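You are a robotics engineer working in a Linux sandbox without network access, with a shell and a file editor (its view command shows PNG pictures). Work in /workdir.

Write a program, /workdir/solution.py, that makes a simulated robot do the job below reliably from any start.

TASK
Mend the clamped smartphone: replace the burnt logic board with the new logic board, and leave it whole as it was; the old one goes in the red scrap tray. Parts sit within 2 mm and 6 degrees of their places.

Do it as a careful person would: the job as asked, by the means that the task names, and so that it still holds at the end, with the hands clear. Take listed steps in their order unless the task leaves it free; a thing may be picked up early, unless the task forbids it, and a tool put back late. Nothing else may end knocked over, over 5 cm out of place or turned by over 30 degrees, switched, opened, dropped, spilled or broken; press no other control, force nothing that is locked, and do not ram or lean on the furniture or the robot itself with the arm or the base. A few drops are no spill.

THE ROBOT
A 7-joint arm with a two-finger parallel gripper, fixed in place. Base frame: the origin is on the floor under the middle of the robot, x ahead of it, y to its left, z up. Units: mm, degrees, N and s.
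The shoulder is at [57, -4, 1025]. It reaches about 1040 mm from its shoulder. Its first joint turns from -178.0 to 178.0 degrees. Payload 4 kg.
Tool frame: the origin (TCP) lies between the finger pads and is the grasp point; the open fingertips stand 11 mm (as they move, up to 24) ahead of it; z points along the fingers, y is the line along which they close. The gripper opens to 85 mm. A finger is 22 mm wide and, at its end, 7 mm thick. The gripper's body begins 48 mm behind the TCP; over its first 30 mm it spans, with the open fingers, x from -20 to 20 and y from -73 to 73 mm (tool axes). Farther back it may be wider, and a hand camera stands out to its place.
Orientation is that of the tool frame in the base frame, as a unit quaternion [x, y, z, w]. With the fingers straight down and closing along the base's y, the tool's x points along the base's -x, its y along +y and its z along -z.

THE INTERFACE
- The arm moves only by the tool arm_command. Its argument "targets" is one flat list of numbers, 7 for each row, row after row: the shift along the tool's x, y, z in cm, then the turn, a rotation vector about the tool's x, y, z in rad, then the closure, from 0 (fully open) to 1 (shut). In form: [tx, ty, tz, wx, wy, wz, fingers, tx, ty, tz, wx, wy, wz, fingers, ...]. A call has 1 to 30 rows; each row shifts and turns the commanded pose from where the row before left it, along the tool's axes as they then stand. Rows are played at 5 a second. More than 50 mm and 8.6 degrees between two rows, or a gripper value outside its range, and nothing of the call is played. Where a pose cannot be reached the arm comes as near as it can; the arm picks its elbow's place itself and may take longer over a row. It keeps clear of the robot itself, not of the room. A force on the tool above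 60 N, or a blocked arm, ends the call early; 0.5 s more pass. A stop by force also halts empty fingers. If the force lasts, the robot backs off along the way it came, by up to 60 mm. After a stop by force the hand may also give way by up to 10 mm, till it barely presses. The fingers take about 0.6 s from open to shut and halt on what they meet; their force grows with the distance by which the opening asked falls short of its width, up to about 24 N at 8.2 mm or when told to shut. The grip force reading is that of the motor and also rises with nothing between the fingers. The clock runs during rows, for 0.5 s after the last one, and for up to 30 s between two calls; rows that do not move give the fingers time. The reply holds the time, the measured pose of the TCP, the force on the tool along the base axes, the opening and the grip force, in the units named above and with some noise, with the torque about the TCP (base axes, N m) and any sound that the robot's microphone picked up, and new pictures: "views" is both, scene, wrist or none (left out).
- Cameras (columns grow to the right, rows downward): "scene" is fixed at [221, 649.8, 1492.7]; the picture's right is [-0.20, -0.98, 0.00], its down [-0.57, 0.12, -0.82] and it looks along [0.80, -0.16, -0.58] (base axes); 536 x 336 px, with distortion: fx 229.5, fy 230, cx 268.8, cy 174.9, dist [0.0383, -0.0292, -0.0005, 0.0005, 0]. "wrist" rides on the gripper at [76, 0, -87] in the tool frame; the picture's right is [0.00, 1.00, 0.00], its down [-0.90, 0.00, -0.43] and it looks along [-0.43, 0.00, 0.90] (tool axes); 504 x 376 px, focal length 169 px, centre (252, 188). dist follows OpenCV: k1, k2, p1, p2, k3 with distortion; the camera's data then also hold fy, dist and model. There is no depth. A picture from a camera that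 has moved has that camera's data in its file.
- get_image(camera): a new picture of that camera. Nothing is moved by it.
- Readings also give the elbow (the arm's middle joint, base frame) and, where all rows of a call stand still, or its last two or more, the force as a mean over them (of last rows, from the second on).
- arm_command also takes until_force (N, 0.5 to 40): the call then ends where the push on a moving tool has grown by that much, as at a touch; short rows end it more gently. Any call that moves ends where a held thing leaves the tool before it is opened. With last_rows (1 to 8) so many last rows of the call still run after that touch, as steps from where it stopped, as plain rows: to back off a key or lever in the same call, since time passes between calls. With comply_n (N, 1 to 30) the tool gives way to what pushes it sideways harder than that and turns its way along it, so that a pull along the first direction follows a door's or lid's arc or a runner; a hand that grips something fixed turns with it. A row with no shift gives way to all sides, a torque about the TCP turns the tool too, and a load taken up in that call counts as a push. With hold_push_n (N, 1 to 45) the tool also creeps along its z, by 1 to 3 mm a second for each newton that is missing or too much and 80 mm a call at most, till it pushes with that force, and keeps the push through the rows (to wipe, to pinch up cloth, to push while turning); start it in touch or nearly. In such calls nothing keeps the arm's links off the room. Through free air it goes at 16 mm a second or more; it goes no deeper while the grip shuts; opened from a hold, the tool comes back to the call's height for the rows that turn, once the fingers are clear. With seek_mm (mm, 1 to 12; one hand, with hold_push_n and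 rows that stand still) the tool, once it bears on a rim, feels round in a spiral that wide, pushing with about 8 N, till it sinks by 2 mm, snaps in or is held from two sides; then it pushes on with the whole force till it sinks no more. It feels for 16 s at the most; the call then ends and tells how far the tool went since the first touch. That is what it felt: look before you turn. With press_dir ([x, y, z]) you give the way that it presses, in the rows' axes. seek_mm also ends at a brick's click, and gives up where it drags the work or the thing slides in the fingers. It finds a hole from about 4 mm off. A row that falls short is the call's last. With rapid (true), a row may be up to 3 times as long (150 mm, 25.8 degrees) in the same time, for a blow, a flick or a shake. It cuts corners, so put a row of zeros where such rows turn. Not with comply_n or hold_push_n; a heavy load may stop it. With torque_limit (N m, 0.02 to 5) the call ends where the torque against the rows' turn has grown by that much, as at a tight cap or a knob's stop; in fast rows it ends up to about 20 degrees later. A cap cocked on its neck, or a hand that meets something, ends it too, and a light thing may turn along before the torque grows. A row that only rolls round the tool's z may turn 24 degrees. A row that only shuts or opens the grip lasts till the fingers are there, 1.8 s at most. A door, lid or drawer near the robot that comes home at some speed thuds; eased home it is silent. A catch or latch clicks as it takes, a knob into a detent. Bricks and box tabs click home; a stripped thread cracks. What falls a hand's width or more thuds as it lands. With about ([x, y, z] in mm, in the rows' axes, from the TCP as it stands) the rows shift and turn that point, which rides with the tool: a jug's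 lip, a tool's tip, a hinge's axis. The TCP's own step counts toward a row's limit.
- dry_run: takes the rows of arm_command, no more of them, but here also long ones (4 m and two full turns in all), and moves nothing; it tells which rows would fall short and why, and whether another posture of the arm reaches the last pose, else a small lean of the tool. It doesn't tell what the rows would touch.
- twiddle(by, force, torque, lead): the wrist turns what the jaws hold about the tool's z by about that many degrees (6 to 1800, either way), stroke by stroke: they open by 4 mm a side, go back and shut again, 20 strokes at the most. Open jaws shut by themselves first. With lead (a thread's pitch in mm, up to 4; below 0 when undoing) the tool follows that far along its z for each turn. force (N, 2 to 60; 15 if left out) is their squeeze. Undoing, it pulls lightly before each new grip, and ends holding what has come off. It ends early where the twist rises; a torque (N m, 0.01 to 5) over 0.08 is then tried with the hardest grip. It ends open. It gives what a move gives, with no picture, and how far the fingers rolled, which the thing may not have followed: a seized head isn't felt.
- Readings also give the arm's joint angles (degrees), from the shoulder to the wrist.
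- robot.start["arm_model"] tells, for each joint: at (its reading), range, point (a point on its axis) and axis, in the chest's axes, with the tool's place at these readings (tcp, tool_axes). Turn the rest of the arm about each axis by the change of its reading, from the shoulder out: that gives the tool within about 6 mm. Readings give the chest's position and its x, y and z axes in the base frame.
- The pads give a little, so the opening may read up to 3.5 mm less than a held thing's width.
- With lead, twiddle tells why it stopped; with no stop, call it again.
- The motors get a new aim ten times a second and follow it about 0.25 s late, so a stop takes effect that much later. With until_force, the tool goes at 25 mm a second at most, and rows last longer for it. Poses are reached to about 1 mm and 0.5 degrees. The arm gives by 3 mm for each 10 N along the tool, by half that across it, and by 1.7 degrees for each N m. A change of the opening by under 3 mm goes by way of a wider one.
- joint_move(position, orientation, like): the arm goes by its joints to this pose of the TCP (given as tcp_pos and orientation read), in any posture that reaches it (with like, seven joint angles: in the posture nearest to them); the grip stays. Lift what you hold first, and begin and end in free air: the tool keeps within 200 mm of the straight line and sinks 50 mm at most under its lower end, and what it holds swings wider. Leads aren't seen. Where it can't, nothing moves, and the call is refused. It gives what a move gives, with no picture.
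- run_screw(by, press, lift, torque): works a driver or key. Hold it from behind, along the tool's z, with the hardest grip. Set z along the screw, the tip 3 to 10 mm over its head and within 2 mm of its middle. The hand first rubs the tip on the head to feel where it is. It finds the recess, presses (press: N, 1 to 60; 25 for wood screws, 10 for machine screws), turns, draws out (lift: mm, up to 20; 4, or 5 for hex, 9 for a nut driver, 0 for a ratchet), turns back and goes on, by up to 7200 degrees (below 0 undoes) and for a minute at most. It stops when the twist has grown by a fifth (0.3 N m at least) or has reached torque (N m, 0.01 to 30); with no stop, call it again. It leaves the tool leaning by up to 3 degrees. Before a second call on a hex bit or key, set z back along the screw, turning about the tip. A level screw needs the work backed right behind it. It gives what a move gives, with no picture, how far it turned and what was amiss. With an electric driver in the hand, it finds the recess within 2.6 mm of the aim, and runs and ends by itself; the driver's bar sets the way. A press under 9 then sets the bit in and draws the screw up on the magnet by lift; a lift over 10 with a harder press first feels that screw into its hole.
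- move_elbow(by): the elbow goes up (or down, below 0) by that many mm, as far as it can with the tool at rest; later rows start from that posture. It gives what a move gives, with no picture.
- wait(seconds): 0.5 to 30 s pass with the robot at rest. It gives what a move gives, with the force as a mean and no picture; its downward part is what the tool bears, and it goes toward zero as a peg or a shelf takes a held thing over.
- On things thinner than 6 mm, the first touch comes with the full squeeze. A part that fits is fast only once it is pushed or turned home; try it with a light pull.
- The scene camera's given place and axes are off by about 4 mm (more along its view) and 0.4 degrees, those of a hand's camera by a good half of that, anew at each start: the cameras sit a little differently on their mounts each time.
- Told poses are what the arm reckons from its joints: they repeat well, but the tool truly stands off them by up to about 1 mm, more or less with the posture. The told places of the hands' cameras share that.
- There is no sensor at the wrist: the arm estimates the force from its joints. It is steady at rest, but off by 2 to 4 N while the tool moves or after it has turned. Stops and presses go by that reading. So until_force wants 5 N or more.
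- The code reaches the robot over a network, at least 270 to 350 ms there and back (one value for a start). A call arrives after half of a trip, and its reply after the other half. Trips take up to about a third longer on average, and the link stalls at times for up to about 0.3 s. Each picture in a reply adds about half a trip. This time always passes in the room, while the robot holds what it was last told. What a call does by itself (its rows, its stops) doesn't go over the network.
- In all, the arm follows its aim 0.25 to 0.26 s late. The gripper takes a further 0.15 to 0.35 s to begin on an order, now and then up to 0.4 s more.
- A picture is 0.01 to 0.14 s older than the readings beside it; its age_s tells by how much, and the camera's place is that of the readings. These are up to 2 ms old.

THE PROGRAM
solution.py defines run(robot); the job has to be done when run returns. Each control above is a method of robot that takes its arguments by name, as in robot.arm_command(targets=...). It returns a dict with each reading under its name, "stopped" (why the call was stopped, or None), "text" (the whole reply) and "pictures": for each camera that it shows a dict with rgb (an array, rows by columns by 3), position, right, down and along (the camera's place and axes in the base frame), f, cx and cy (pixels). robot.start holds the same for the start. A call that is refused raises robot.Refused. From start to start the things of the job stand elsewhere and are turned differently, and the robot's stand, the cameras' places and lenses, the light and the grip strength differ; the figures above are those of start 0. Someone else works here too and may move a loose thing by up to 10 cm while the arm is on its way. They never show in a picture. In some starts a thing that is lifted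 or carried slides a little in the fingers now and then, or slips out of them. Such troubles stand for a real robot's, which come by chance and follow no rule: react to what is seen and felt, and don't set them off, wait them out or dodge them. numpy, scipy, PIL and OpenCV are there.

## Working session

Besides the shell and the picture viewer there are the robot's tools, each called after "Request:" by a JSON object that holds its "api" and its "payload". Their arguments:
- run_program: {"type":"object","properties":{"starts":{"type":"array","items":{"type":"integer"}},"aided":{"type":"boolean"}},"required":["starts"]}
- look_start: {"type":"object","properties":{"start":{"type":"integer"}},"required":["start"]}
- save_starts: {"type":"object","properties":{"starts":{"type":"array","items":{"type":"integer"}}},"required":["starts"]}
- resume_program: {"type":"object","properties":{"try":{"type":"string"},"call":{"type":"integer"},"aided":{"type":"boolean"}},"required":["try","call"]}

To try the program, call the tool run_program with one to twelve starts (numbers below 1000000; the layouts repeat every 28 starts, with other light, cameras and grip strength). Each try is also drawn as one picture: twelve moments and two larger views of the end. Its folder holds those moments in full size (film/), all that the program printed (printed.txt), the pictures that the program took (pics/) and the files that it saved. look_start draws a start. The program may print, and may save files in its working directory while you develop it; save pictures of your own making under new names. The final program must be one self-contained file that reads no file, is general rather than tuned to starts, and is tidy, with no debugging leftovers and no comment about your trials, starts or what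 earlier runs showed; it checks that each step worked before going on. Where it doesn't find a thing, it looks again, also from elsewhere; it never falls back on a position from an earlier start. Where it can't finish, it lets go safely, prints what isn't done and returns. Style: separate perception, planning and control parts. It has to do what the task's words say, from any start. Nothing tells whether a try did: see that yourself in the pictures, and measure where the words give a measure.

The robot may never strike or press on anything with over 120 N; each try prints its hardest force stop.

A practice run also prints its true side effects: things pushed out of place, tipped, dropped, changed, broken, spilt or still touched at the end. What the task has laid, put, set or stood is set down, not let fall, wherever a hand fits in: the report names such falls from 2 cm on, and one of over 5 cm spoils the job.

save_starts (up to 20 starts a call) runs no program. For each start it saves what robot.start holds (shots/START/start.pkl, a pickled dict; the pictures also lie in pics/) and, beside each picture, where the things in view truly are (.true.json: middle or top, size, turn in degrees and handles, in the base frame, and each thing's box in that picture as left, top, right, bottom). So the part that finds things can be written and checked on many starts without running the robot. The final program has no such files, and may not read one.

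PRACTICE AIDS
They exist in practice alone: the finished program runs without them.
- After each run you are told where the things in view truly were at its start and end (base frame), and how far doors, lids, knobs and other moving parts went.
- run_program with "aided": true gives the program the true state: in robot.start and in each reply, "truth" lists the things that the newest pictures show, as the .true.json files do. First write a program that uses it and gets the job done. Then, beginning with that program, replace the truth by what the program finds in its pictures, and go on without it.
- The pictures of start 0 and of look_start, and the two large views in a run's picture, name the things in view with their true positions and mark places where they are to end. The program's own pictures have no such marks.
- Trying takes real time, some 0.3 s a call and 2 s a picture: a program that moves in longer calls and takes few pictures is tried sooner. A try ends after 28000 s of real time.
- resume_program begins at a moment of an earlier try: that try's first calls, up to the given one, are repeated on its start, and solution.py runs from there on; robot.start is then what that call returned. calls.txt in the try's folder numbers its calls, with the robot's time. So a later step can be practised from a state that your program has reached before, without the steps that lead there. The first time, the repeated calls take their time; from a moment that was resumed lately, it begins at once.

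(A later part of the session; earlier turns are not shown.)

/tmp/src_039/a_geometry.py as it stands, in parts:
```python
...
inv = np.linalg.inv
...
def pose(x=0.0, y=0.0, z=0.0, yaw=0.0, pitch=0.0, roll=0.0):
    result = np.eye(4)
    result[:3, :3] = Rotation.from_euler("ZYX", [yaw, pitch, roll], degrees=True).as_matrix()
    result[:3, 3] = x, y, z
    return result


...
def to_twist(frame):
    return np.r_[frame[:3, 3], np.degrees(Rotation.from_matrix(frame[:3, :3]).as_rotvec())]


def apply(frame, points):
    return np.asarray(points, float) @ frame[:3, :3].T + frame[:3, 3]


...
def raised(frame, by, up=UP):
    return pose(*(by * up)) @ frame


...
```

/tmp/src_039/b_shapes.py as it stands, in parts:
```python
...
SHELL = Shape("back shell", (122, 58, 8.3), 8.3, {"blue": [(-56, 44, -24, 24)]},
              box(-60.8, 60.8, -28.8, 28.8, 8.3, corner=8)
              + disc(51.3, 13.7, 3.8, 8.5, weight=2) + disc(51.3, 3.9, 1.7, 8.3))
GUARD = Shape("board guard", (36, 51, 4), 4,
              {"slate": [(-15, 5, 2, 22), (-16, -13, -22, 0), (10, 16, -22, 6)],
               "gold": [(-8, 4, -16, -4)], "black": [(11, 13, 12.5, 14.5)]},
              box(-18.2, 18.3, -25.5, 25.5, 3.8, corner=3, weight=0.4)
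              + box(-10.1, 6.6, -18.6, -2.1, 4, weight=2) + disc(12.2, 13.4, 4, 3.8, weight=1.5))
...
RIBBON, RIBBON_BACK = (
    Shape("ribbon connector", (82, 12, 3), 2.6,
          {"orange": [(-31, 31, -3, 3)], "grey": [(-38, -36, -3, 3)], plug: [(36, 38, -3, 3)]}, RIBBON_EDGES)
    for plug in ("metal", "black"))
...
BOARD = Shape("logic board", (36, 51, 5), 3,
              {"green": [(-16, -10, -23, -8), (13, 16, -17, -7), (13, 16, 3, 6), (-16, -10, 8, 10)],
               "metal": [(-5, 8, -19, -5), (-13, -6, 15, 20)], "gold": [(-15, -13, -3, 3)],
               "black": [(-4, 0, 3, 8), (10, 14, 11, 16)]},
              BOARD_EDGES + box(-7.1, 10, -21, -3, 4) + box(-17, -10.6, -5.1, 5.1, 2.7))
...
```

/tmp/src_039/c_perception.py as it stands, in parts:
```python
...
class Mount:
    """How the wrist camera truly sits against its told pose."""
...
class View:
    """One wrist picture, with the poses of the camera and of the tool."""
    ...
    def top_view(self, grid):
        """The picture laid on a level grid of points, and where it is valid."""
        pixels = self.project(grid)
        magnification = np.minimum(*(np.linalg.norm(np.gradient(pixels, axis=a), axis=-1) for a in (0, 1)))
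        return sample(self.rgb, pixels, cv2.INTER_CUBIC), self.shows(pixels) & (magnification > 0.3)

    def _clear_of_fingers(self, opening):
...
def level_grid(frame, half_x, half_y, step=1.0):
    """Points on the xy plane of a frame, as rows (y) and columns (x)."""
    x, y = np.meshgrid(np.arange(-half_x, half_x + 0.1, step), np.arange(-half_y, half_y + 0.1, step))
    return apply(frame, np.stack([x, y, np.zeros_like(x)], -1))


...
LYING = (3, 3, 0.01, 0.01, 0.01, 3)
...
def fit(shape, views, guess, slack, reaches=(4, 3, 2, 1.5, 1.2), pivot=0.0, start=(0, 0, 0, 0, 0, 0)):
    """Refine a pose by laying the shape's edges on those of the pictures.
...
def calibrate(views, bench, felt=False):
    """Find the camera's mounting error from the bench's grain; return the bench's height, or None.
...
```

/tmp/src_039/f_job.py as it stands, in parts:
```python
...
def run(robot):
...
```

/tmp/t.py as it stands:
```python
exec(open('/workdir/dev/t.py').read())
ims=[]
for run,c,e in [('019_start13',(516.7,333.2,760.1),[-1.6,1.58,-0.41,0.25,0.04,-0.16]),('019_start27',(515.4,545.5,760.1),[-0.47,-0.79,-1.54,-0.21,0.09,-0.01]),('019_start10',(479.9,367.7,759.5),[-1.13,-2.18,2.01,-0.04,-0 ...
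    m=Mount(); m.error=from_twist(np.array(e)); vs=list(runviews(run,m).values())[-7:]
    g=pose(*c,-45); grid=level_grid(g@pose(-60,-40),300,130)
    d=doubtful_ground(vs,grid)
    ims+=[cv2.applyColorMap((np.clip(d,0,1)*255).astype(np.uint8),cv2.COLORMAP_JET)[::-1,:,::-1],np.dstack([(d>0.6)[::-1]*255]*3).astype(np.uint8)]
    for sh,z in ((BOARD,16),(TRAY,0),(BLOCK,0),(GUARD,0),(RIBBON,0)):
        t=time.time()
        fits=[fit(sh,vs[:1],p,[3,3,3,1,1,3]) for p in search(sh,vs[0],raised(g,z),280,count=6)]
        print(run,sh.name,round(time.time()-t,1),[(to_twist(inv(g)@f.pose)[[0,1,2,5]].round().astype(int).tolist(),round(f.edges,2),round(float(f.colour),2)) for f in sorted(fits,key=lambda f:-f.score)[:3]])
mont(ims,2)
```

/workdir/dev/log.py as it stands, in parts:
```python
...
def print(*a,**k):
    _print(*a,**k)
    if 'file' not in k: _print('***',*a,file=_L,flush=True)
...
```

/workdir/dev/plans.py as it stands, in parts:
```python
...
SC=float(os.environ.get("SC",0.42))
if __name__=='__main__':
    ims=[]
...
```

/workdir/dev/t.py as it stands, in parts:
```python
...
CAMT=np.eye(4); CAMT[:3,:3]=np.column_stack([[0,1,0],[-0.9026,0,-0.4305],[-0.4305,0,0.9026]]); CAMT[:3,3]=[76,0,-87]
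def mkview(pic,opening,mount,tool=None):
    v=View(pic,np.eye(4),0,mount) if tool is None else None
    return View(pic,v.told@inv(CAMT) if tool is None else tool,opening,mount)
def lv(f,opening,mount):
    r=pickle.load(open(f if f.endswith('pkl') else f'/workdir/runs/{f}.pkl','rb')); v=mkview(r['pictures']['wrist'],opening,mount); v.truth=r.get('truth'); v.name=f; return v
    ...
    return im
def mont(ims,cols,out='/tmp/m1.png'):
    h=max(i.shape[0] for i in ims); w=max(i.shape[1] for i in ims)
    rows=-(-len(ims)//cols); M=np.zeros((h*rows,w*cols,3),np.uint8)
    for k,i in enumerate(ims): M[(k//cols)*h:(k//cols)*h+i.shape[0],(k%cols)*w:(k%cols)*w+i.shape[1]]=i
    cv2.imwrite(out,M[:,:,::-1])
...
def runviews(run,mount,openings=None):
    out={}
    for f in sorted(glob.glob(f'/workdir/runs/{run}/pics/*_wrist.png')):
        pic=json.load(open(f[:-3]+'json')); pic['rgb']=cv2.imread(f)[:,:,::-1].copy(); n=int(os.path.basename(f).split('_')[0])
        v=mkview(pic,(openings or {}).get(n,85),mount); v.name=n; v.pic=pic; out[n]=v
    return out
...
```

Request:
{"api": "run_program", "payload": {"starts": [100,101,102,103,104,105,106,107,108,109,110,111], "aided": false}}

```text
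start 100: the program ran to its end; ended at 378 s after 196 calls; force stops 0; side effects: none; picture: runs/040_start100/film.png
truly, at the start (base frame, mm): new logic board middle [425.0, 527.0, 779.0], turned -23.0 degrees; back shell middle [481.0, 368.0, 784.0], turned -45.0 degrees; red scrap tray top [592.0, 236.0, 764.0], turned -45.0 degrees; small block rest middle [425.0, 527.0, 768.0], turned -23.0 degrees; ribbed rest middle [563.0, 422.0, 768.0], turned -45.0 degrees; red scrap tray middle [592.0, 236.0, 769.0], turned -45.0 degrees; data cable USB plug middle [520.0, 547.0, 764.0], turned -45.0 degrees; soldering iron cord middle [593.0, 526.0, 765.0]
truly, at the end (base frame, mm): back shell middle [481.0, 368.0, 784.0], turned -45.0 degrees; burnt logic board middle [581.0, 240.0, 767.0], turned -45.0 degrees; red scrap tray top [592.0, 236.0, 764.0], turned -45.0 degrees; ribbed rest middle [563.0, 422.0, 768.0], turned -45.0 degrees; small block rest middle [425.0, 527.0, 768.0], turned -23.0 degrees; red scrap tray middle [592.0, 236.0, 769.0], turned -45.0 degrees; data cable USB plug middle [520.0, 547.0, 764.0], turned -45.0 degrees; soldering iron cord middle [593.0, 526.0, 765.0]; soldering iron middle [761.0, 457.0, 785.0], turned 45.0 degrees; soldering station middle [581.0, 636.0, 783.0], turned -45.0 degrees; sim tray middle [507.0, 643.0, 761.0], turned -124.0 degrees; iron rest middle [753.0, 449.0, 776.0], turned -45.0 degrees; soldering station dial middle [542.0, 672.0, 780.0], turned to 0.0 degrees (shut 0.0, open 140.0); stencil pouch middle [537.0, 693.0, 761.0], turned -134.0 degrees; gasket card middle [478.0, 709.0, 769.0], turned -132.0 degrees; connector strip middle [454.0, 708.0, 766.0], turned -42.0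 degrees
truly, parts that move: soldering station dial turns from 0 (shut) to 140 (open) degrees: 0 at the start, 0 to 0 on the way, 0 at the end
done: take the back shell off
done: take the board guard off
done: take the ribbon connector off
done: put the burnt logic board in the scrap tray
done: fit the new logic board
done: fit the ribbon connector
done: fit the board guard
done: fit the back shell

start 101: the program ran to its end; ended at 390 s after 203 calls; force stops 0; side effects: none; picture: runs/040_start101/film.png
truly, at the start (base frame, mm): new logic board middle [279.0, 643.0, 779.0], turned -57.0 degrees; back shell middle [410.0, 509.0, 784.0], turned -45.0 degrees; red scrap tray top [521.0, 377.0, 764.0], turned -45.0 degrees
truly, at the end (base frame, mm): back shell middle [410.0, 509.0, 784.0], turned -45.0 degrees; burnt logic board middle [510.0, 382.0, 767.0], turned -45.0 degrees; red scrap tray top [521.0, 377.0, 764.0], turned -45.0 degrees; ribbed rest middle [493.0, 564.0, 768.0], turned -45.0 degrees; red scrap tray middle [521.0, 377.0, 769.0], turned -45.0 degrees; data cable USB plug middle [449.0, 688.0, 764.0], turned -45.0 degrees; small block rest middle [279.0, 643.0, 768.0], turned -57.0 degrees; soldering iron cord middle [523.0, 667.0, 765.0]; soldering iron middle [690.0, 598.0, 785.0], turned 45.0 degrees; soldering station middle [510.0, 778.0, 783.0], turned -45.0 degrees; sim tray middle [436.0, 784.0, 761.0], turned -124.0 degrees; iron rest middle [682.0, 591.0, 776.0], turned -45.0 degrees; soldering station dial middle [471.0, 814.0, 780.0], turned to 0.0 degrees (shut 0.0, open 140.0); stencil pouch middle [466.0, 834.0, 761.0], turned -134.0 degrees; gasket card middle [408.0, 851.0, 769.0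], turned -132.0 degrees; connector strip middle [383.0, 850.0, 766.0], turned -42.0 degrees
truly, parts that move: soldering station dial turns from 0 (shut) to 140 (open) degrees: 0 at the start, 0 to 0 on the way, 0 at the end
done: take the back shell off
done: take the board guard off
done: take the ribbon connector off
done: put the burnt logic board in the scrap tray
done: fit the new logic board
done: fit the ribbon connector
done: fit the board guard
done: fit the back shell

start 102: the program ran to its end; ended at 386 s after 201 calls; force stops 0; side effects: none; picture: runs/040_start102/film.png
truly, at the start (base frame, mm): new logic board middle [346.0, 555.0, 779.0], turned -25.0 degrees; back shell middle [481.0, 439.0, 784.0], turned -45.0 degrees; red scrap tray top [592.0, 306.0, 764.0], turned -45.0 degrees; small block rest middle [346.0, 555.0, 768.0], turned -25.0 degrees
truly, at the end (base frame, mm): back shell middle [481.0, 439.0, 784.0], turned -45.0 degrees; burnt logic board middle [581.0, 311.0, 767.0], turned -43.0 degrees; red scrap tray top [591.0, 306.0, 764.0], turned -45.0 degrees; ribbed rest middle [563.0, 493.0, 768.0], turned -45.0 degrees; red scrap tray middle [591.0, 306.0, 769.0], turned -45.0 degrees; small block rest middle [346.0, 555.0, 768.0], turned -25.0 degrees; data cable USB plug middle [520.0, 617.0, 764.0], turned -45.0 degrees; soldering iron cord middle [593.0, 596.0, 765.0]; soldering iron middle [761.0, 528.0, 785.0], turned 45.0 degrees; soldering station middle [581.0, 707.0, 783.0], turned -45.0 degrees; sim tray middle [507.0, 714.0, 761.0], turned -124.0 degrees; iron rest middle [753.0, 520.0, 776.0], turned -45.0 degrees; stencil pouch middle [536.0, 763.0, 761.0], turned -134.0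 degrees; gasket card middle [478.0, 780.0, 769.0], turned -132.0 degrees; connector strip middle [454.0, 779.0, 766.0], turned -42.0 degrees; blue repair board middle [829.0, 438.0, 765.0], turned -36.0 degrees
truly, parts that move: soldering station dial turns from 0 (shut) to 140 (open) degrees: 0 at the start, 0 to 0 on the way, 0 at the end
done: take the back shell off
done: take the board guard off
done: take the ribbon connector off
done: put the burnt logic board in the scrap tray
done: fit the new logic board
done: fit the ribbon connector
done: fit the board guard
done: fit the back shell

start 103: the program ran to its end; ended at 474 s after 244 calls; force stops 0; side effects: none; picture: runs/040_start103/film.png
truly, at the start (base frame, mm): new logic board middle [414.0, 579.0, 779.0], turned -38.0 degrees; back shell middle [481.0, 439.0, 784.0], turned -45.0 degrees; red scrap tray top [592.0, 306.0, 764.0], turned -45.0 degrees; red scrap tray middle [592.0, 306.0, 769.0], turned -45.0 degrees; ribbed rest middle [563.0, 493.0, 768.0], turned -45.0 degrees; board change leaflet middle [824.0, 131.0, 893.0], turned -44.0 degrees
truly, at the end (base frame, mm): back shell middle [481.0, 439.0, 784.0], turned -45.0 degrees; burnt logic board middle [582.0, 312.0, 767.0], turned -45.0 degrees; red scrap tray top [592.0, 306.0, 764.0], turned -45.0 degrees; ribbed rest middle [563.0, 493.0, 768.0], turned -45.0 degrees; small block rest middle [414.0, 579.0, 768.0], turned -38.0 degrees; red scrap tray middle [592.0, 306.0, 769.0], turned -45.0 degrees; data cable USB plug middle [520.0, 617.0, 764.0], turned -45.0 degrees; soldering iron cord middle [593.0, 596.0, 765.0]; soldering iron middle [761.0, 528.0, 785.0], turned 45.0 degrees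; soldering station middle [581.0, 707.0, 783.0], turned -45.0 degrees; sim tray middle [507.0, 714.0, 761.0], turned -124.0 degrees; iron rest middle [753.0, 520.0, 776.0], turned -45.0 degrees; soldering station dial middle [542.0, 743.0, 780.0], turned to 0.0 degrees (shut 0.0, open 140.0); stencil pouch middle [536.0, 763.0, 761.0], turned -134.0 degrees; gasket card middle [478.0, 780.0, 769.0], turned -132.0 degrees; connector strip middle [454.0, 779.0, 766.0], turned -42.0 degrees
truly, parts that move: soldering station dial turns from 0 (shut) to 140 (open) degrees: 0 at the start, 0 to 0 on the way, 0 at the end
done: take the back shell off
done: take the board guard off
done: take the ribbon connector off
done: put the burnt logic board in the scrap tray
done: fit the new logic board
done: fit the ribbon connector
board guard: the fingers did not come down on the ground beside it
board guard: the fingers did not come down on the ground beside it
done: fit the board guard
done: fit the back shell

start 104: the program ran to its end; ended at 387 s after 201 calls; force stops 0; side effects: none; picture: runs/040_start104/film.png
truly, at the start (base frame, mm): new logic board middle [445.0, 573.0, 779.0], turned -12.0 degrees; back shell middle [516.0, 403.0, 784.0], turned -45.0 degrees; red scrap tray top [627.0, 271.0, 764.0], turned -45.0 degrees; red scrap tray middle [627.0, 271.0, 769.0], turned -45.0 degrees; ribbed rest middle [599.0, 458.0, 768.0], turned -45.0 degrees; small block rest middle [445.0, 573.0, 768.0], turned -12.0 degrees; data cable USB plug middle [555.0, 582.0, 764.0], turned -45.0 degrees; soldering iron cord middle [629.0, 561.0, 765.0]
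truly, at the end (base frame, mm): back shell middle [516.0, 403.0, 784.0], turned -45.0 degrees; burnt logic board middle [614.0, 279.0, 767.0], turned -45.0 degrees; red scrap tray top [627.0, 270.0, 764.0], turned -45.0 degrees; ribbed rest middle [599.0, 458.0, 768.0], turned -45.0 degrees; red scrap tray middle [627.0, 270.0, 769.0], turned -45.0 degrees; data cable USB plug middle [555.0, 582.0, 764.0], turned -45.0 degrees; small block rest middle [445.0, 574.0, 768.0], turned -12.0 degrees; soldering iron cord middle [629.0, 561.0, 765.0]; soldering iron middle [796.0, 492.0, 785.0], turned 45.0 degrees; soldering station middle [617.0, 672.0, 783.0], turned -45.0 degrees; sim tray middle [542.0, 678.0, 761.0], turned -124.0 degrees; iron rest middle [788.0, 485.0, 776.0], turned -45.0 degrees; stencil pouch middle [572.0, 728.0, 761.0], turned -134.0 degrees; blue repair board middle [865.0, 403.0, 765.0], turned -36.0 degrees; soldering tile middle [891.0, 382.0, 761.0], turned -45.0 degrees; reworked board middle [916.0, 357.0, 764.0], turned -52.0 degrees
truly, parts that move: soldering station dial turns from 0 (shut) to 140 (open) degrees: 0 at the start, 0 to 0 on the way, 0 at the end
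done: take the back shell off
done: take the board guard off
done: take the ribbon connector off
done: put the burnt logic board in the scrap tray
done: fit the new logic board
done: fit the ribbon connector
done: fit the board guard
done: fit the back shell

start 105: the program ran to its end; ended at 410 s after 219 calls; force stops 0; side effects: none; picture: runs/040_start105/film.png
truly, at the start (base frame, mm): new logic board middle [364.0, 660.0, 779.0], turned -38.0 degrees; back shell middle [445.0, 474.0, 784.0], turned -45.0 degrees; red scrap tray top [556.0, 342.0, 764.0], turned -45.0 degrees; board change leaflet middle [791.0, 157.0, 893.0], turned -45.0 degrees; red scrap tray middle [556.0, 342.0, 769.0], turned -45.0 degrees
truly, at the end (base frame, mm): back shell middle [445.0, 474.0, 784.0], turned -45.0 degrees; burnt logic board middle [546.0, 347.0, 767.0], turned -45.0 degrees; red scrap tray top [556.0, 342.0, 764.0], turned -45.0 degrees; ribbed rest middle [528.0, 528.0, 768.0], turned -45.0 degrees; red scrap tray middle [556.0, 342.0, 769.0], turned -45.0 degrees; data cable USB plug middle [484.0, 653.0, 764.0], turned -45.0 degrees; soldering iron cord middle [558.0, 632.0, 765.0]; small block rest middle [364.0, 660.0, 768.0], turned -38.0 degrees; soldering iron middle [725.0, 563.0, 785.0], turned 45.0 degrees; soldering station middle [546.0, 742.0, 783.0], turned -45.0 degrees; sim tray middle [472.0, 749.0, 761.0], turned -124.0 degrees; iron rest middle [717.0, 555.0, 776.0], turned -45.0 degrees; soldering station dial middle [507.0, 778.0, 780.0], turned to 0.0 degrees (shut 0.0, open 140.0); stencil pouch middle [501.0, 799.0, 761.0], turned -134.0 degrees; gasket card middle [443.0, 815.0, 769.0], turned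 -132.0 degrees; connector strip middle [419.0, 814.0, 766.0], turned -42.0 degrees
truly, parts that move: soldering station dial turns from 0 (shut) to 140 (open) degrees: 0 at the start, 0 to 0 on the way, 0 at the end
done: take the back shell off
done: take the board guard off
done: take the ribbon connector off
burnt logic board: the fingers closed to 54.8 mm
done: put the burnt logic board in the scrap tray
done: fit the new logic board
done: fit the ribbon connector
done: fit the board guard
done: fit the back shell

start 106: the program ran to its end; ended at 454 s after 221 calls; force stops 0; side effects: none; picture: runs/040_start106/film.png
truly, at the start (base frame, mm): new logic board middle [365.0, 707.0, 779.0], turned -29.0 degrees; back shell middle [445.0, 545.0, 784.0], turned -45.0 degrees; red scrap tray top [556.0, 412.0, 764.0], turned -45.0 degrees; red scrap tray middle [556.0, 412.0, 769.0], turned -45.0 degrees; board change leaflet middle [796.0, 227.0, 893.0], turned -43.0 degrees; ribbed rest middle [528.0, 599.0, 768.0], turned -45.0 degrees
truly, at the end (base frame, mm): back shell middle [445.0, 545.0, 784.0], turned -45.0 degrees; burnt logic board middle [545.0, 416.0, 767.0], turned -45.0 degrees; red scrap tray top [556.0, 412.0, 764.0], turned -45.0 degrees; ribbed rest middle [528.0, 599.0, 768.0], turned -45.0 degrees; red scrap tray middle [556.0, 412.0, 769.0], turned -45.0 degrees; small block rest middle [365.0, 707.0, 768.0], turned -29.0 degrees; data cable USB plug middle [484.0, 723.0, 764.0], turned -45.0 degrees; soldering iron cord middle [558.0, 702.0, 765.0]; soldering iron middle [725.0, 634.0, 785.0], turned 45.0 degrees; soldering station middle [546.0, 813.0, 783.0], turned -45.0 degrees; sim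 tray middle [472.0, 820.0, 761.0], turned -124.0 degrees; iron rest middle [717.0, 626.0, 776.0], turned -45.0 degrees; stencil pouch middle [501.0, 869.0, 761.0], turned -134.0 degrees; gasket card middle [443.0, 886.0, 769.0], turned -132.0 degrees; connector strip middle [419.0, 885.0, 766.0], turned -42.0 degrees; connector strip middle [431.0, 899.0, 766.0], turned -42.0 degrees
done: take the back shell off
done: take the board guard off
done: take the ribbon connector off
done: put the burnt logic board in the scrap tray
done: fit the new logic board
done: fit the ribbon connector
done: fit the board guard
done: fit the back shell

start 107: the program ran to its end; ended at 375 s after 196 calls; force stops 0; side effects: none; picture: runs/040_start107/film.png
truly, at the start (base frame, mm): new logic board middle [427.0, 546.0, 779.0], turned -38.0 degrees; back shell middle [516.0, 403.0, 784.0], turned -45.0 degrees; red scrap tray top [627.0, 271.0, 764.0], turned -45.0 degrees; small block rest middle [427.0, 546.0, 768.0], turned -38.0 degrees
truly, at the end (base frame, mm): back shell middle [516.0, 403.0, 784.0], turned -45.0 degrees; burnt logic board middle [615.0, 276.0, 767.0], turned -45.0 degrees; red scrap tray top [627.0, 271.0, 764.0], turned -45.0 degrees; ribbed rest middle [599.0, 458.0, 768.0], turned -45.0 degrees; small block rest middle [427.0, 546.0, 768.0], turned -38.0 degrees; red scrap tray middle [627.0, 271.0, 769.0], turned -45.0 degrees; data cable USB plug middle [555.0, 582.0, 764.0], turned -45.0 degrees; soldering iron cord middle [629.0, 561.0, 765.0]; soldering iron middle [796.0, 492.0, 785.0], turned 45.0 degrees; soldering station middle [617.0, 672.0, 783.0], turned -45.0 degrees; sim tray middle [542.0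, 678.0, 761.0], turned -124.0 degrees; iron rest middle [788.0, 485.0, 776.0], turned -45.0 degrees; parts tray middle [519.0, 777.0, 770.0], turned -132.0 degrees; soldering tile middle [891.0, 382.0, 761.0], turned -45.0 degrees; rosin tub lid middle [653.0, 780.0, 784.0], turned -95.0 degrees; glass dish middle [848.0, 637.0, 776.0], turned -45.0 degrees
truly, parts that move: soldering station dial turns from 0 (shut) to 140 (open) degrees: 0 at the start, 0 to 0 on the way, 0 at the end; top pedestal drawer slides from 0 (shut) to 455 (open) mm: 0 at the start, 0 to 0 on the way, 0 at the end
done: take the back shell off
done: take the board guard off
done: take the ribbon connector off
done: put the burnt logic board in the scrap tray
done: fit the new logic board
done: fit the ribbon connector
done: fit the board guard
done: fit the back shell

start 108: the program ran to its end; ended at 388 s after 201 calls; force stops 0; side effects: none; picture: runs/040_start108/film.png
truly, at the start (base frame, mm): new logic board middle [407.0, 625.0, 779.0], turned -69.0 degrees; back shell middle [516.0, 474.0, 784.0], turned -45.0 degrees; red scrap tray top [627.0, 342.0, 764.0], turned -45.0 degrees; board change leaflet middle [854.0, 178.0, 893.0], turned -46.0 degrees; red scrap tray middle [627.0, 342.0, 769.0], turned -45.0 degrees
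truly, at the end (base frame, mm): back shell middle [516.0, 474.0, 784.0], turned -45.0 degrees; burnt logic board middle [615.0, 346.0, 767.0], turned -46.0 degrees; red scrap tray top [627.0, 342.0, 764.0], turned -45.0 degrees; ribbed rest middle [599.0, 528.0, 768.0], turned -45.0 degrees; red scrap tray middle [627.0, 342.0, 769.0], turned -45.0 degrees; data cable USB plug middle [555.0, 653.0, 764.0], turned -45.0 degrees; small block rest middle [407.0, 625.0, 768.0], turned -69.0 degrees; soldering iron cord middle [629.0, 632.0, 765.0]; soldering iron middle [796.0, 563.0, 785.0], turned 45.0 degrees; soldering station middle [617.0, 742.0, 783.0], turned -45.0 degrees; sim tray middle [542.0, 749.0, 761.0], turned -124.0 degrees; iron rest middle [788.0, 555.0, 776.0], turned -45.0 degrees; soldering station dial middle [577.0, 778.0, 780.0], turned to 0.0 degrees (shut 0.0, open 140.0); stencil pouch middle [572.0, 799.0, 761.0], turned -134.0 degrees; gasket card middle [514.0, 815.0, 769.0], turned -132.0 degrees; connector strip middle [490.0, 814.0, 766.0], turned -42.0 degrees
truly, parts that move: soldering station dial turns from 0 (shut) to 140 (open) degrees: 0 at the start, 0 to 0 on the way, 0 at the end
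done: take the back shell off
done: take the board guard off
done: take the ribbon connector off
done: put the burnt logic board in the scrap tray
done: fit the new logic board
done: fit the ribbon connector
done: fit the board guard
done: fit the back shell

start 109: the program ran to its end; ended at 856 s after 467 calls; force stops 0; side effects: none; picture: runs/040_start109/film.png
truly, at the start (base frame, mm): new logic board middle [373.0, 581.0, 779.0], turned -66.0 degrees; back shell middle [516.0, 474.0, 784.0], turned -45.0 degrees; red scrap tray top [627.0, 342.0, 764.0], turned -45.0 degrees; red scrap tray middle [627.0, 342.0, 769.0], turned -45.0 degrees
truly, at the end (base frame, mm): back shell middle [516.0, 474.0, 784.0], turned -45.0 degrees; burnt logic board middle [617.0, 347.0, 767.0], turned -45.0 degrees; red scrap tray top [627.0, 342.0, 764.0], turned -45.0 degrees; ribbed rest middle [599.0, 528.0, 768.0], turned -45.0 degrees; red scrap tray middle [627.0, 342.0, 769.0], turned -45.0 degrees; small block rest middle [373.0, 581.0, 768.0], turned -66.0 degrees; data cable USB plug middle [555.0, 653.0, 764.0], turned -45.0 degrees; soldering iron cord middle [629.0, 632.0, 765.0]; soldering iron middle [796.0, 563.0, 785.0], turned 45.0 degrees; soldering station middle [617.0, 742.0, 783.0], turned -45.0 degrees; sim tray middle [542.0, 749.0, 761.0], turned -124.0 degrees; iron rest middle [788.0, 555.0, 776.0], turned -45.0 degrees; stencil pouch middle [572.0, 799.0, 761.0], turned -134.0 degrees; parts tray middle [519.0, 848.0, 770.0], turned -132.0 degrees; soldering tile middle [891.0, 453.0, 761.0], turned -45.0 degrees; glass dish middle [848.0, 707.0, 776.0], turned -45.0 degrees
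truly, parts that move: soldering station dial turns from 0 (shut) to 140 (open) degrees: 0 at the start, 0 to 0 on the way, 0 at the end; top pedestal drawer slides from 0 (shut) to 455 (open) mm: 0 at the start, 0 to 0 on the way, 0 at the end
done: take the back shell off
done: take the board guard off
done: take the ribbon connector off
done: put the burnt logic board in the scrap tray
done: fit the new logic board
ribbon connector: it slipped out of the fingers
done: fit the ribbon connector
done: fit the board guard
done: fit the back shell

start 110: the program ran to its end; ended at 375 s after 197 calls; force stops 0; side effects: none; picture: runs/040_start110/film.png
truly, at the start (base frame, mm): new logic board middle [343.0, 582.0, 779.0], turned -23.0 degrees; back shell middle [445.0, 403.0, 784.0], turned -45.0 degrees; red scrap tray top [556.0, 271.0, 764.0], turned -45.0 degrees; small block rest middle [343.0, 582.0, 768.0], turned -23.0 degrees; ribbed rest middle [528.0, 458.0, 768.0], turned -45.0 degrees; data cable USB plug middle [484.0, 582.0, 764.0], turned -45.0 degrees
truly, at the end (base frame, mm): back shell middle [445.0, 403.0, 784.0], turned -45.0 degrees; burnt logic board middle [544.0, 277.0, 767.0], turned -45.0 degrees; red scrap tray top [556.0, 271.0, 764.0], turned -45.0 degrees; ribbed rest middle [528.0, 458.0, 768.0], turned -45.0 degrees; red scrap tray middle [556.0, 271.0, 769.0], turned -45.0 degrees; data cable USB plug middle [484.0, 582.0, 764.0], turned -45.0 degrees; soldering iron cord middle [558.0, 561.0, 765.0]; small block rest middle [343.0, 582.0, 768.0], turned -23.0 degrees; soldering iron middle [725.0, 492.0, 785.0], turned 45.0 degrees; soldering station middle [546.0, 672.0, 783.0],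 turned -45.0 degrees; sim tray middle [472.0, 678.0, 761.0], turned -124.0 degrees; iron rest middle [718.0, 485.0, 776.0], turned -45.0 degrees; stencil pouch middle [501.0, 728.0, 761.0], turned -134.0 degrees; blue repair board middle [794.0, 403.0, 765.0], turned -36.0 degrees; parts tray middle [449.0, 777.0, 770.0], turned -132.0 degrees; soldering tile middle [820.0, 382.0, 761.0], turned -45.0 degrees
truly, parts that move: tweezer leg turns from 0 (shut) to 3 (open) degrees: -0 at the start, -0 to -0 on the way, -0 at the end; soldering station dial turns from 0 (shut) to 140 (open) degrees: 0 at the start, 0 to 0 on the way, 0 at the end
done: take the back shell off
done: take the board guard off
done: take the ribbon connector off
done: put the burnt logic board in the scrap tray
done: fit the new logic board
done: fit the ribbon connector
done: fit the board guard
done: fit the back shell

start 111: the program ran to its end; ended at 385 s after 203 calls; force stops 0; side effects: none; picture: runs/040_start111/film.png
truly, at the start (base frame, mm): new logic board middle [358.0, 651.0, 779.0], turned -41.0 degrees; back shell middle [516.0, 544.0, 784.0], turned -45.0 degrees; red scrap tray top [627.0, 412.0, 764.0], turned -45.0 degrees; small block rest middle [358.0, 651.0, 768.0], turned -41.0 degrees
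truly, at the end (base frame, mm): back shell middle [516.0, 544.0, 784.0], turned -45.0 degrees; burnt logic board middle [615.0, 416.0, 767.0], turned -45.0 degrees; red scrap tray top [627.0, 412.0, 764.0], turned -45.0 degrees; ribbed rest middle [599.0, 599.0, 768.0], turned -45.0 degrees; red scrap tray middle [627.0, 412.0, 769.0], turned -45.0 degrees; small block rest middle [358.0, 651.0, 768.0], turned -41.0 degrees; data cable USB plug middle [555.0, 723.0, 764.0], turned -45.0 degrees; soldering iron cord middle [629.0, 702.0, 765.0]; soldering iron middle [796.0, 634.0, 785.0], turned 45.0 degrees; soldering station middle [617.0, 813.0, 783.0], turned -45.0 degrees; sim tray middle [543.0, 819.0, 761.0], turned -124.0 degrees; iron rest middle [788.0, 626.0, 776.0], turned -45.0 degrees; blue repair board middle [865.0, 544.0, 765.0], turned -36.0 degrees; soldering tile middle [891.0, 523.0, 761.0], turned -45.0 degrees; parts tray middle [520.0, 919.0, 770.0], turned -132.0 degrees; rosin tub lid middle [653.0, 921.0, 784.0], turned -95.0 degrees
done: take the back shell off
done: take the board guard off
done: take the ribbon connector off
done: put the burnt logic board in the scrap tray
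done: fit the new logic board
done: fit the ribbon connector
done: fit the board guard
done: fit the back shell
```

```bash
cd /workdir; cmp solution.py runs/040_start100/solution.py && echo same; ls runs/040_start100 runs/040_start100/pics | head -40; ls runs/040_start100/pics | wc -l; tail -25 runs/040_start100/calls.txt | cut -c1-200; cat runs/040_start100/pics/$(ls runs/040_start100/pics | grep json | tail -1)
```

```text
same
runs/040_start100:
calls.txt
film
film.png
pics
printed.txt
solution.py

runs/040_start100/pics:
000_scene.json
000_scene.png
000_wrist.json
000_wrist.png
004_wrist.json
004_wrist.png
005_wrist.json
005_wrist.png
006_wrist.json
006_wrist.png
008_wrist.json
008_wrist.png
009_wrist.json
009_wrist.png
010_wrist.json
010_wrist.png
012_wrist.json
012_wrist.png
013_wrist.json
013_wrist.png
014_wrist.json
014_wrist.png
026_wrist.json
026_wrist.png
031_wrist.json
031_wrist.png
035_wrist.json
035_wrist.png
036_wrist.json
036_wrist.png
046_wrist.json
112
172 335.4 s arm_command
173 336.4 s arm_command
174 337.4 s arm_command
175 338.5 s arm_command
176 342.1 s arm_command
177 343.7 s arm_command
178 345.3 s arm_command
179 347.9 s arm_command
180 350.1 s arm_command
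181 351.4 s arm_command
182 352.6 s arm_command
183 356.7 s arm_command
184 358.1 s arm_command
185 359.3 s arm_command
186 360.4 s arm_command
187 361.5 s arm_command
188 362.6 s arm_command
189 365.8 s arm_command
190 367.5 s arm_command
191 368.7 s arm_command
192 370.6 s arm_command
193 372.1 s arm_command
194 373.5 s arm_command
195 375.7 s arm_command
196 377.8 s arm_command
{"position": [426.1, 420.6, 909.6], "right": [0.7077, 0.7065, 0.0039], "down": [0.6352, -0.6387, 0.4344], "along": [0.3094, -0.3049, -0.9007], "f": 169.0, "cx": 252.0, "cy": 188.0, "age_s": 0.047}
```

View /workdir/runs/040_start109/film.png

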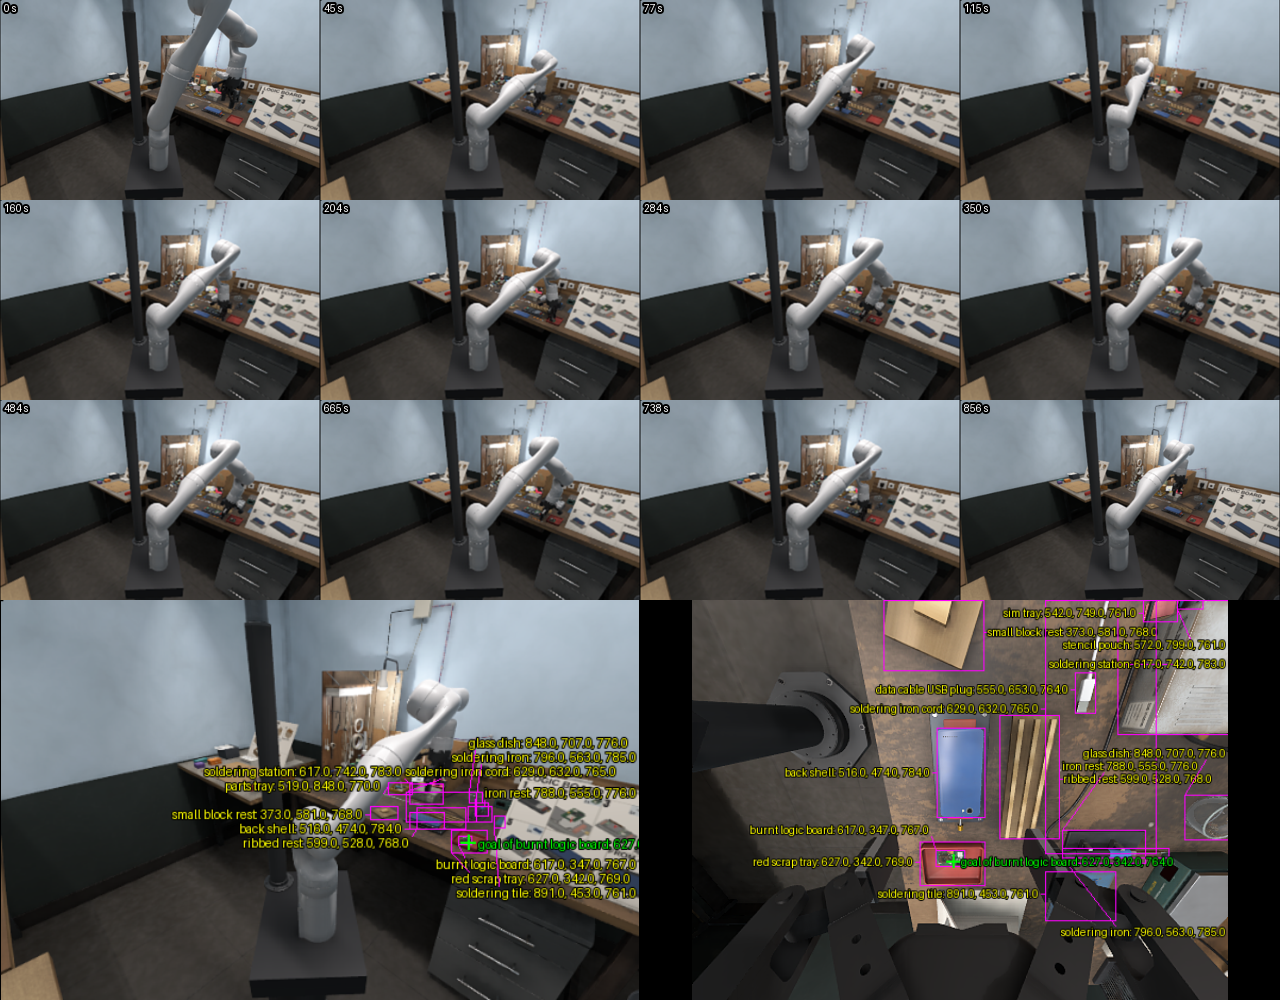

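```bash
cd /workdir; cat > dev/verify.py <<'EOF'
"""For unaided runs: top views of the phone after each part has been let go, and measured offsets."""
exec(open('/workdir/dev/t.py').read())
def check(run,xy):
    C=pose(xy[0],xy[1],760,-45); m=Mount(); V=runviews(run,m)
    first=[v for n,v in V.items() if 5<n<16][-8:]
    calibrate(first,C,felt=True)
    C=raised(fit(SHELL,first,raised(C,19.6),LYING,(7,5,3,2,1.5)).pose,-19.6)
    tiles=[];txt=[]
    for sh,x,z in((BOARD,39.5,19.5),(RIBBON,-11,22),(GUARD,39,22),(SHELL,0,19.6)):
        home=C@pose(x,0,z); best=None
        for n,v in V.items():
            if n<100: continue
            tip=apply(inv(C),apply(v.tool,[0,0,23]))
            if abs(tip[1])>8 or not -15<tip[0]<60 or not 36<tip[2]<52: continue
            v.clear=v._clear_of_fingers(85 if sh is RIBBON else 58)
            f=fit(sh,[v],home,LYING)
            if f.edges>0.7 and f.colour>0.6: best=(n,v,f)
        if best is None: tiles.append(np.zeros((190,370,3),np.uint8)); txt.append('NONE'); continue
        n,v,f=best; im=np.ascontiguousarray(v.top_view(level_grid(raised(C,z+sh.face),74,38,0.4))[0][::-1])
        cv2.putText(im,f'{run[-3:]} #{n}',(3,14),0,0.5,(255,255,0),1); tiles.append(im)
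        d=to_twist(inv(home)@f.pose); txt.append(f'#{n} {d[0]:+.1f},{d[1]:+.1f},{d[5]:+.1f}deg e{f.edges:.2f}')
    print(run,' | '.join(txt)); return tiles
if __name__=='__main__':
    pre=sys.argv[1]; T=[]
    for a in sys.argv[2:]:
        s,x,y=a.split(','); T+=check(f'{pre}_start{s}',(float(x),float(y)))
    mont(T[:24],4,'/tmp/m1.png')
    if T[24:]: mont(T[24:],4,'/tmp/m2.png')
EOF
python3 dev/verify.py 040 100,481,368 101,410,509 102,481,439 103,481,439 104,516,403 105,445,474 106,445,545 107,516,403 108,516,474 109,516,474 110,445,403 111,516,544
```

```text
040_start100 NONE | NONE | NONE | NONE
040_start101 NONE | NONE | NONE | NONE
040_start102 NONE | NONE | NONE | NONE
040_start103 NONE | NONE | NONE | NONE
040_start104 NONE | NONE | NONE | NONE
040_start105 NONE | NONE | NONE | NONE
040_start106 NONE | NONE | NONE | NONE
040_start107 NONE | NONE | NONE | NONE
040_start108 NONE | NONE | NONE | NONE
040_start109 NONE | NONE | NONE | NONE
040_start110 NONE | NONE | NONE | NONE
040_start111 NONE | NONE | NONE | NONE
```

```bash
cd /workdir; python3 - <<'EOF'
s=open('dev/t.py').read()
a=s.index("    v=View(pic,np.eye(4),0,mount) if tool"); b=s.index("def lv(")
s=s[:a]+"""    if tool is None:
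        cam=pose(*pic['position']); l,_,r=np.linalg.svd(np.column_stack([pic[k] for k in ('right','down','along')])); cam[:3,:3]=l@r
        tool=cam@inv(CAMT)
    return View(pic,tool,opening,mount)
"""+s[b:]
open('dev/t.py','w').write(s)
EOF
python3 dev/verify.py 040 100,481,368 101,410,509 102,481,439 103,481,439 104,516,403 105,445,474 106,445,545 107,516,403 108,516,474 109,516,474 110,445,403 111,516,544
```

```text
040_start100 #176 -0.6,+0.4,-0.4deg e0.72 | #176 +0.4,+0.0,+0.0deg e0.85 | #203 +0.4,+0.1,+0.5deg e0.92 | #231 +0.1,+0.3,-0.1deg e0.94
040_start101 #183 -0.6,+0.3,+0.4deg e0.71 | #183 +0.1,-0.1,+0.2deg e0.91 | #211 +0.5,+0.1,-0.1deg e0.95 | #238 +0.3,+0.1,+0.2deg e0.95
040_start102 #155 -1.0,-0.5,-0.6deg e0.88 | #182 -0.1,-0.2,+0.1deg e0.89 | #210 +0.5,-0.5,-0.6deg e0.92 | #236 +0.2,-0.2,-0.1deg e0.89
040_start103 #181 -0.0,+0.1,+0.0deg e0.71 | #181 +0.0,-0.3,+0.3deg e0.92 | #249 +0.8,+0.2,+0.2deg e0.95 | #282 +0.1,-0.3,+0.2deg e0.98
040_start104 #151 -0.6,+0.4,-0.7deg e0.80 | #180 -0.3,+0.1,+0.4deg e0.75 | #207 +0.3,+0.1,+0.3deg e0.89 | #235 -0.2,+0.3,-0.1deg e0.83
040_start105 #201 +0.0,+0.5,-0.4deg e0.71 | #201 -0.1,-0.1,-0.3deg e0.92 | #228 +0.5,+0.1,+0.0deg e0.93 | #255 +0.2,+0.3,-0.0deg e0.96
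040_start106 #173 -0.3,+0.7,-0.4deg e0.86 | #199 +0.3,+0.0,+0.1deg e0.91 | #225 +0.1,+0.5,-0.2deg e0.96 | #257 +0.3,+0.1,-0.1deg e0.94
040_start107 #148 -0.2,-0.4,-0.5deg e0.92 | #176 -0.2,-0.3,+0.2deg e0.91 | #203 +0.3,+0.2,-0.0deg e0.94 | #231 -0.0,-0.2,-0.1deg e0.98
040_start108 #153 +0.2,+0.2,+0.5deg e0.89 | #182 -0.0,-0.2,-0.3deg e0.89 | #209 +0.2,+0.5,-0.2deg e0.95 | #235 -0.3,+0.3,-0.4deg e0.90
040_start109 #152 -0.8,+0.4,-0.1deg e0.88 | #465 +0.3,-0.7,-0.1deg e0.81 | #491 +0.4,-0.2,+0.5deg e0.95 | #517 +0.5,-0.1,-0.2deg e0.81
040_start110 #147 +0.5,+0.7,+0.4deg e0.84 | #176 +0.3,+0.3,+0.5deg e0.74 | #204 +0.4,+0.6,+0.4deg e0.88 | #231 +0.0,+0.5,-0.5deg e0.84
040_start111 #156 +0.4,+0.2,+0.4deg e0.85 | #184 +0.0,-0.4,+0.5deg e0.83 | #211 +0.5,-0.0,-0.7deg e0.91 | #238 +0.1,-0.1,-0.3deg e0.87
```

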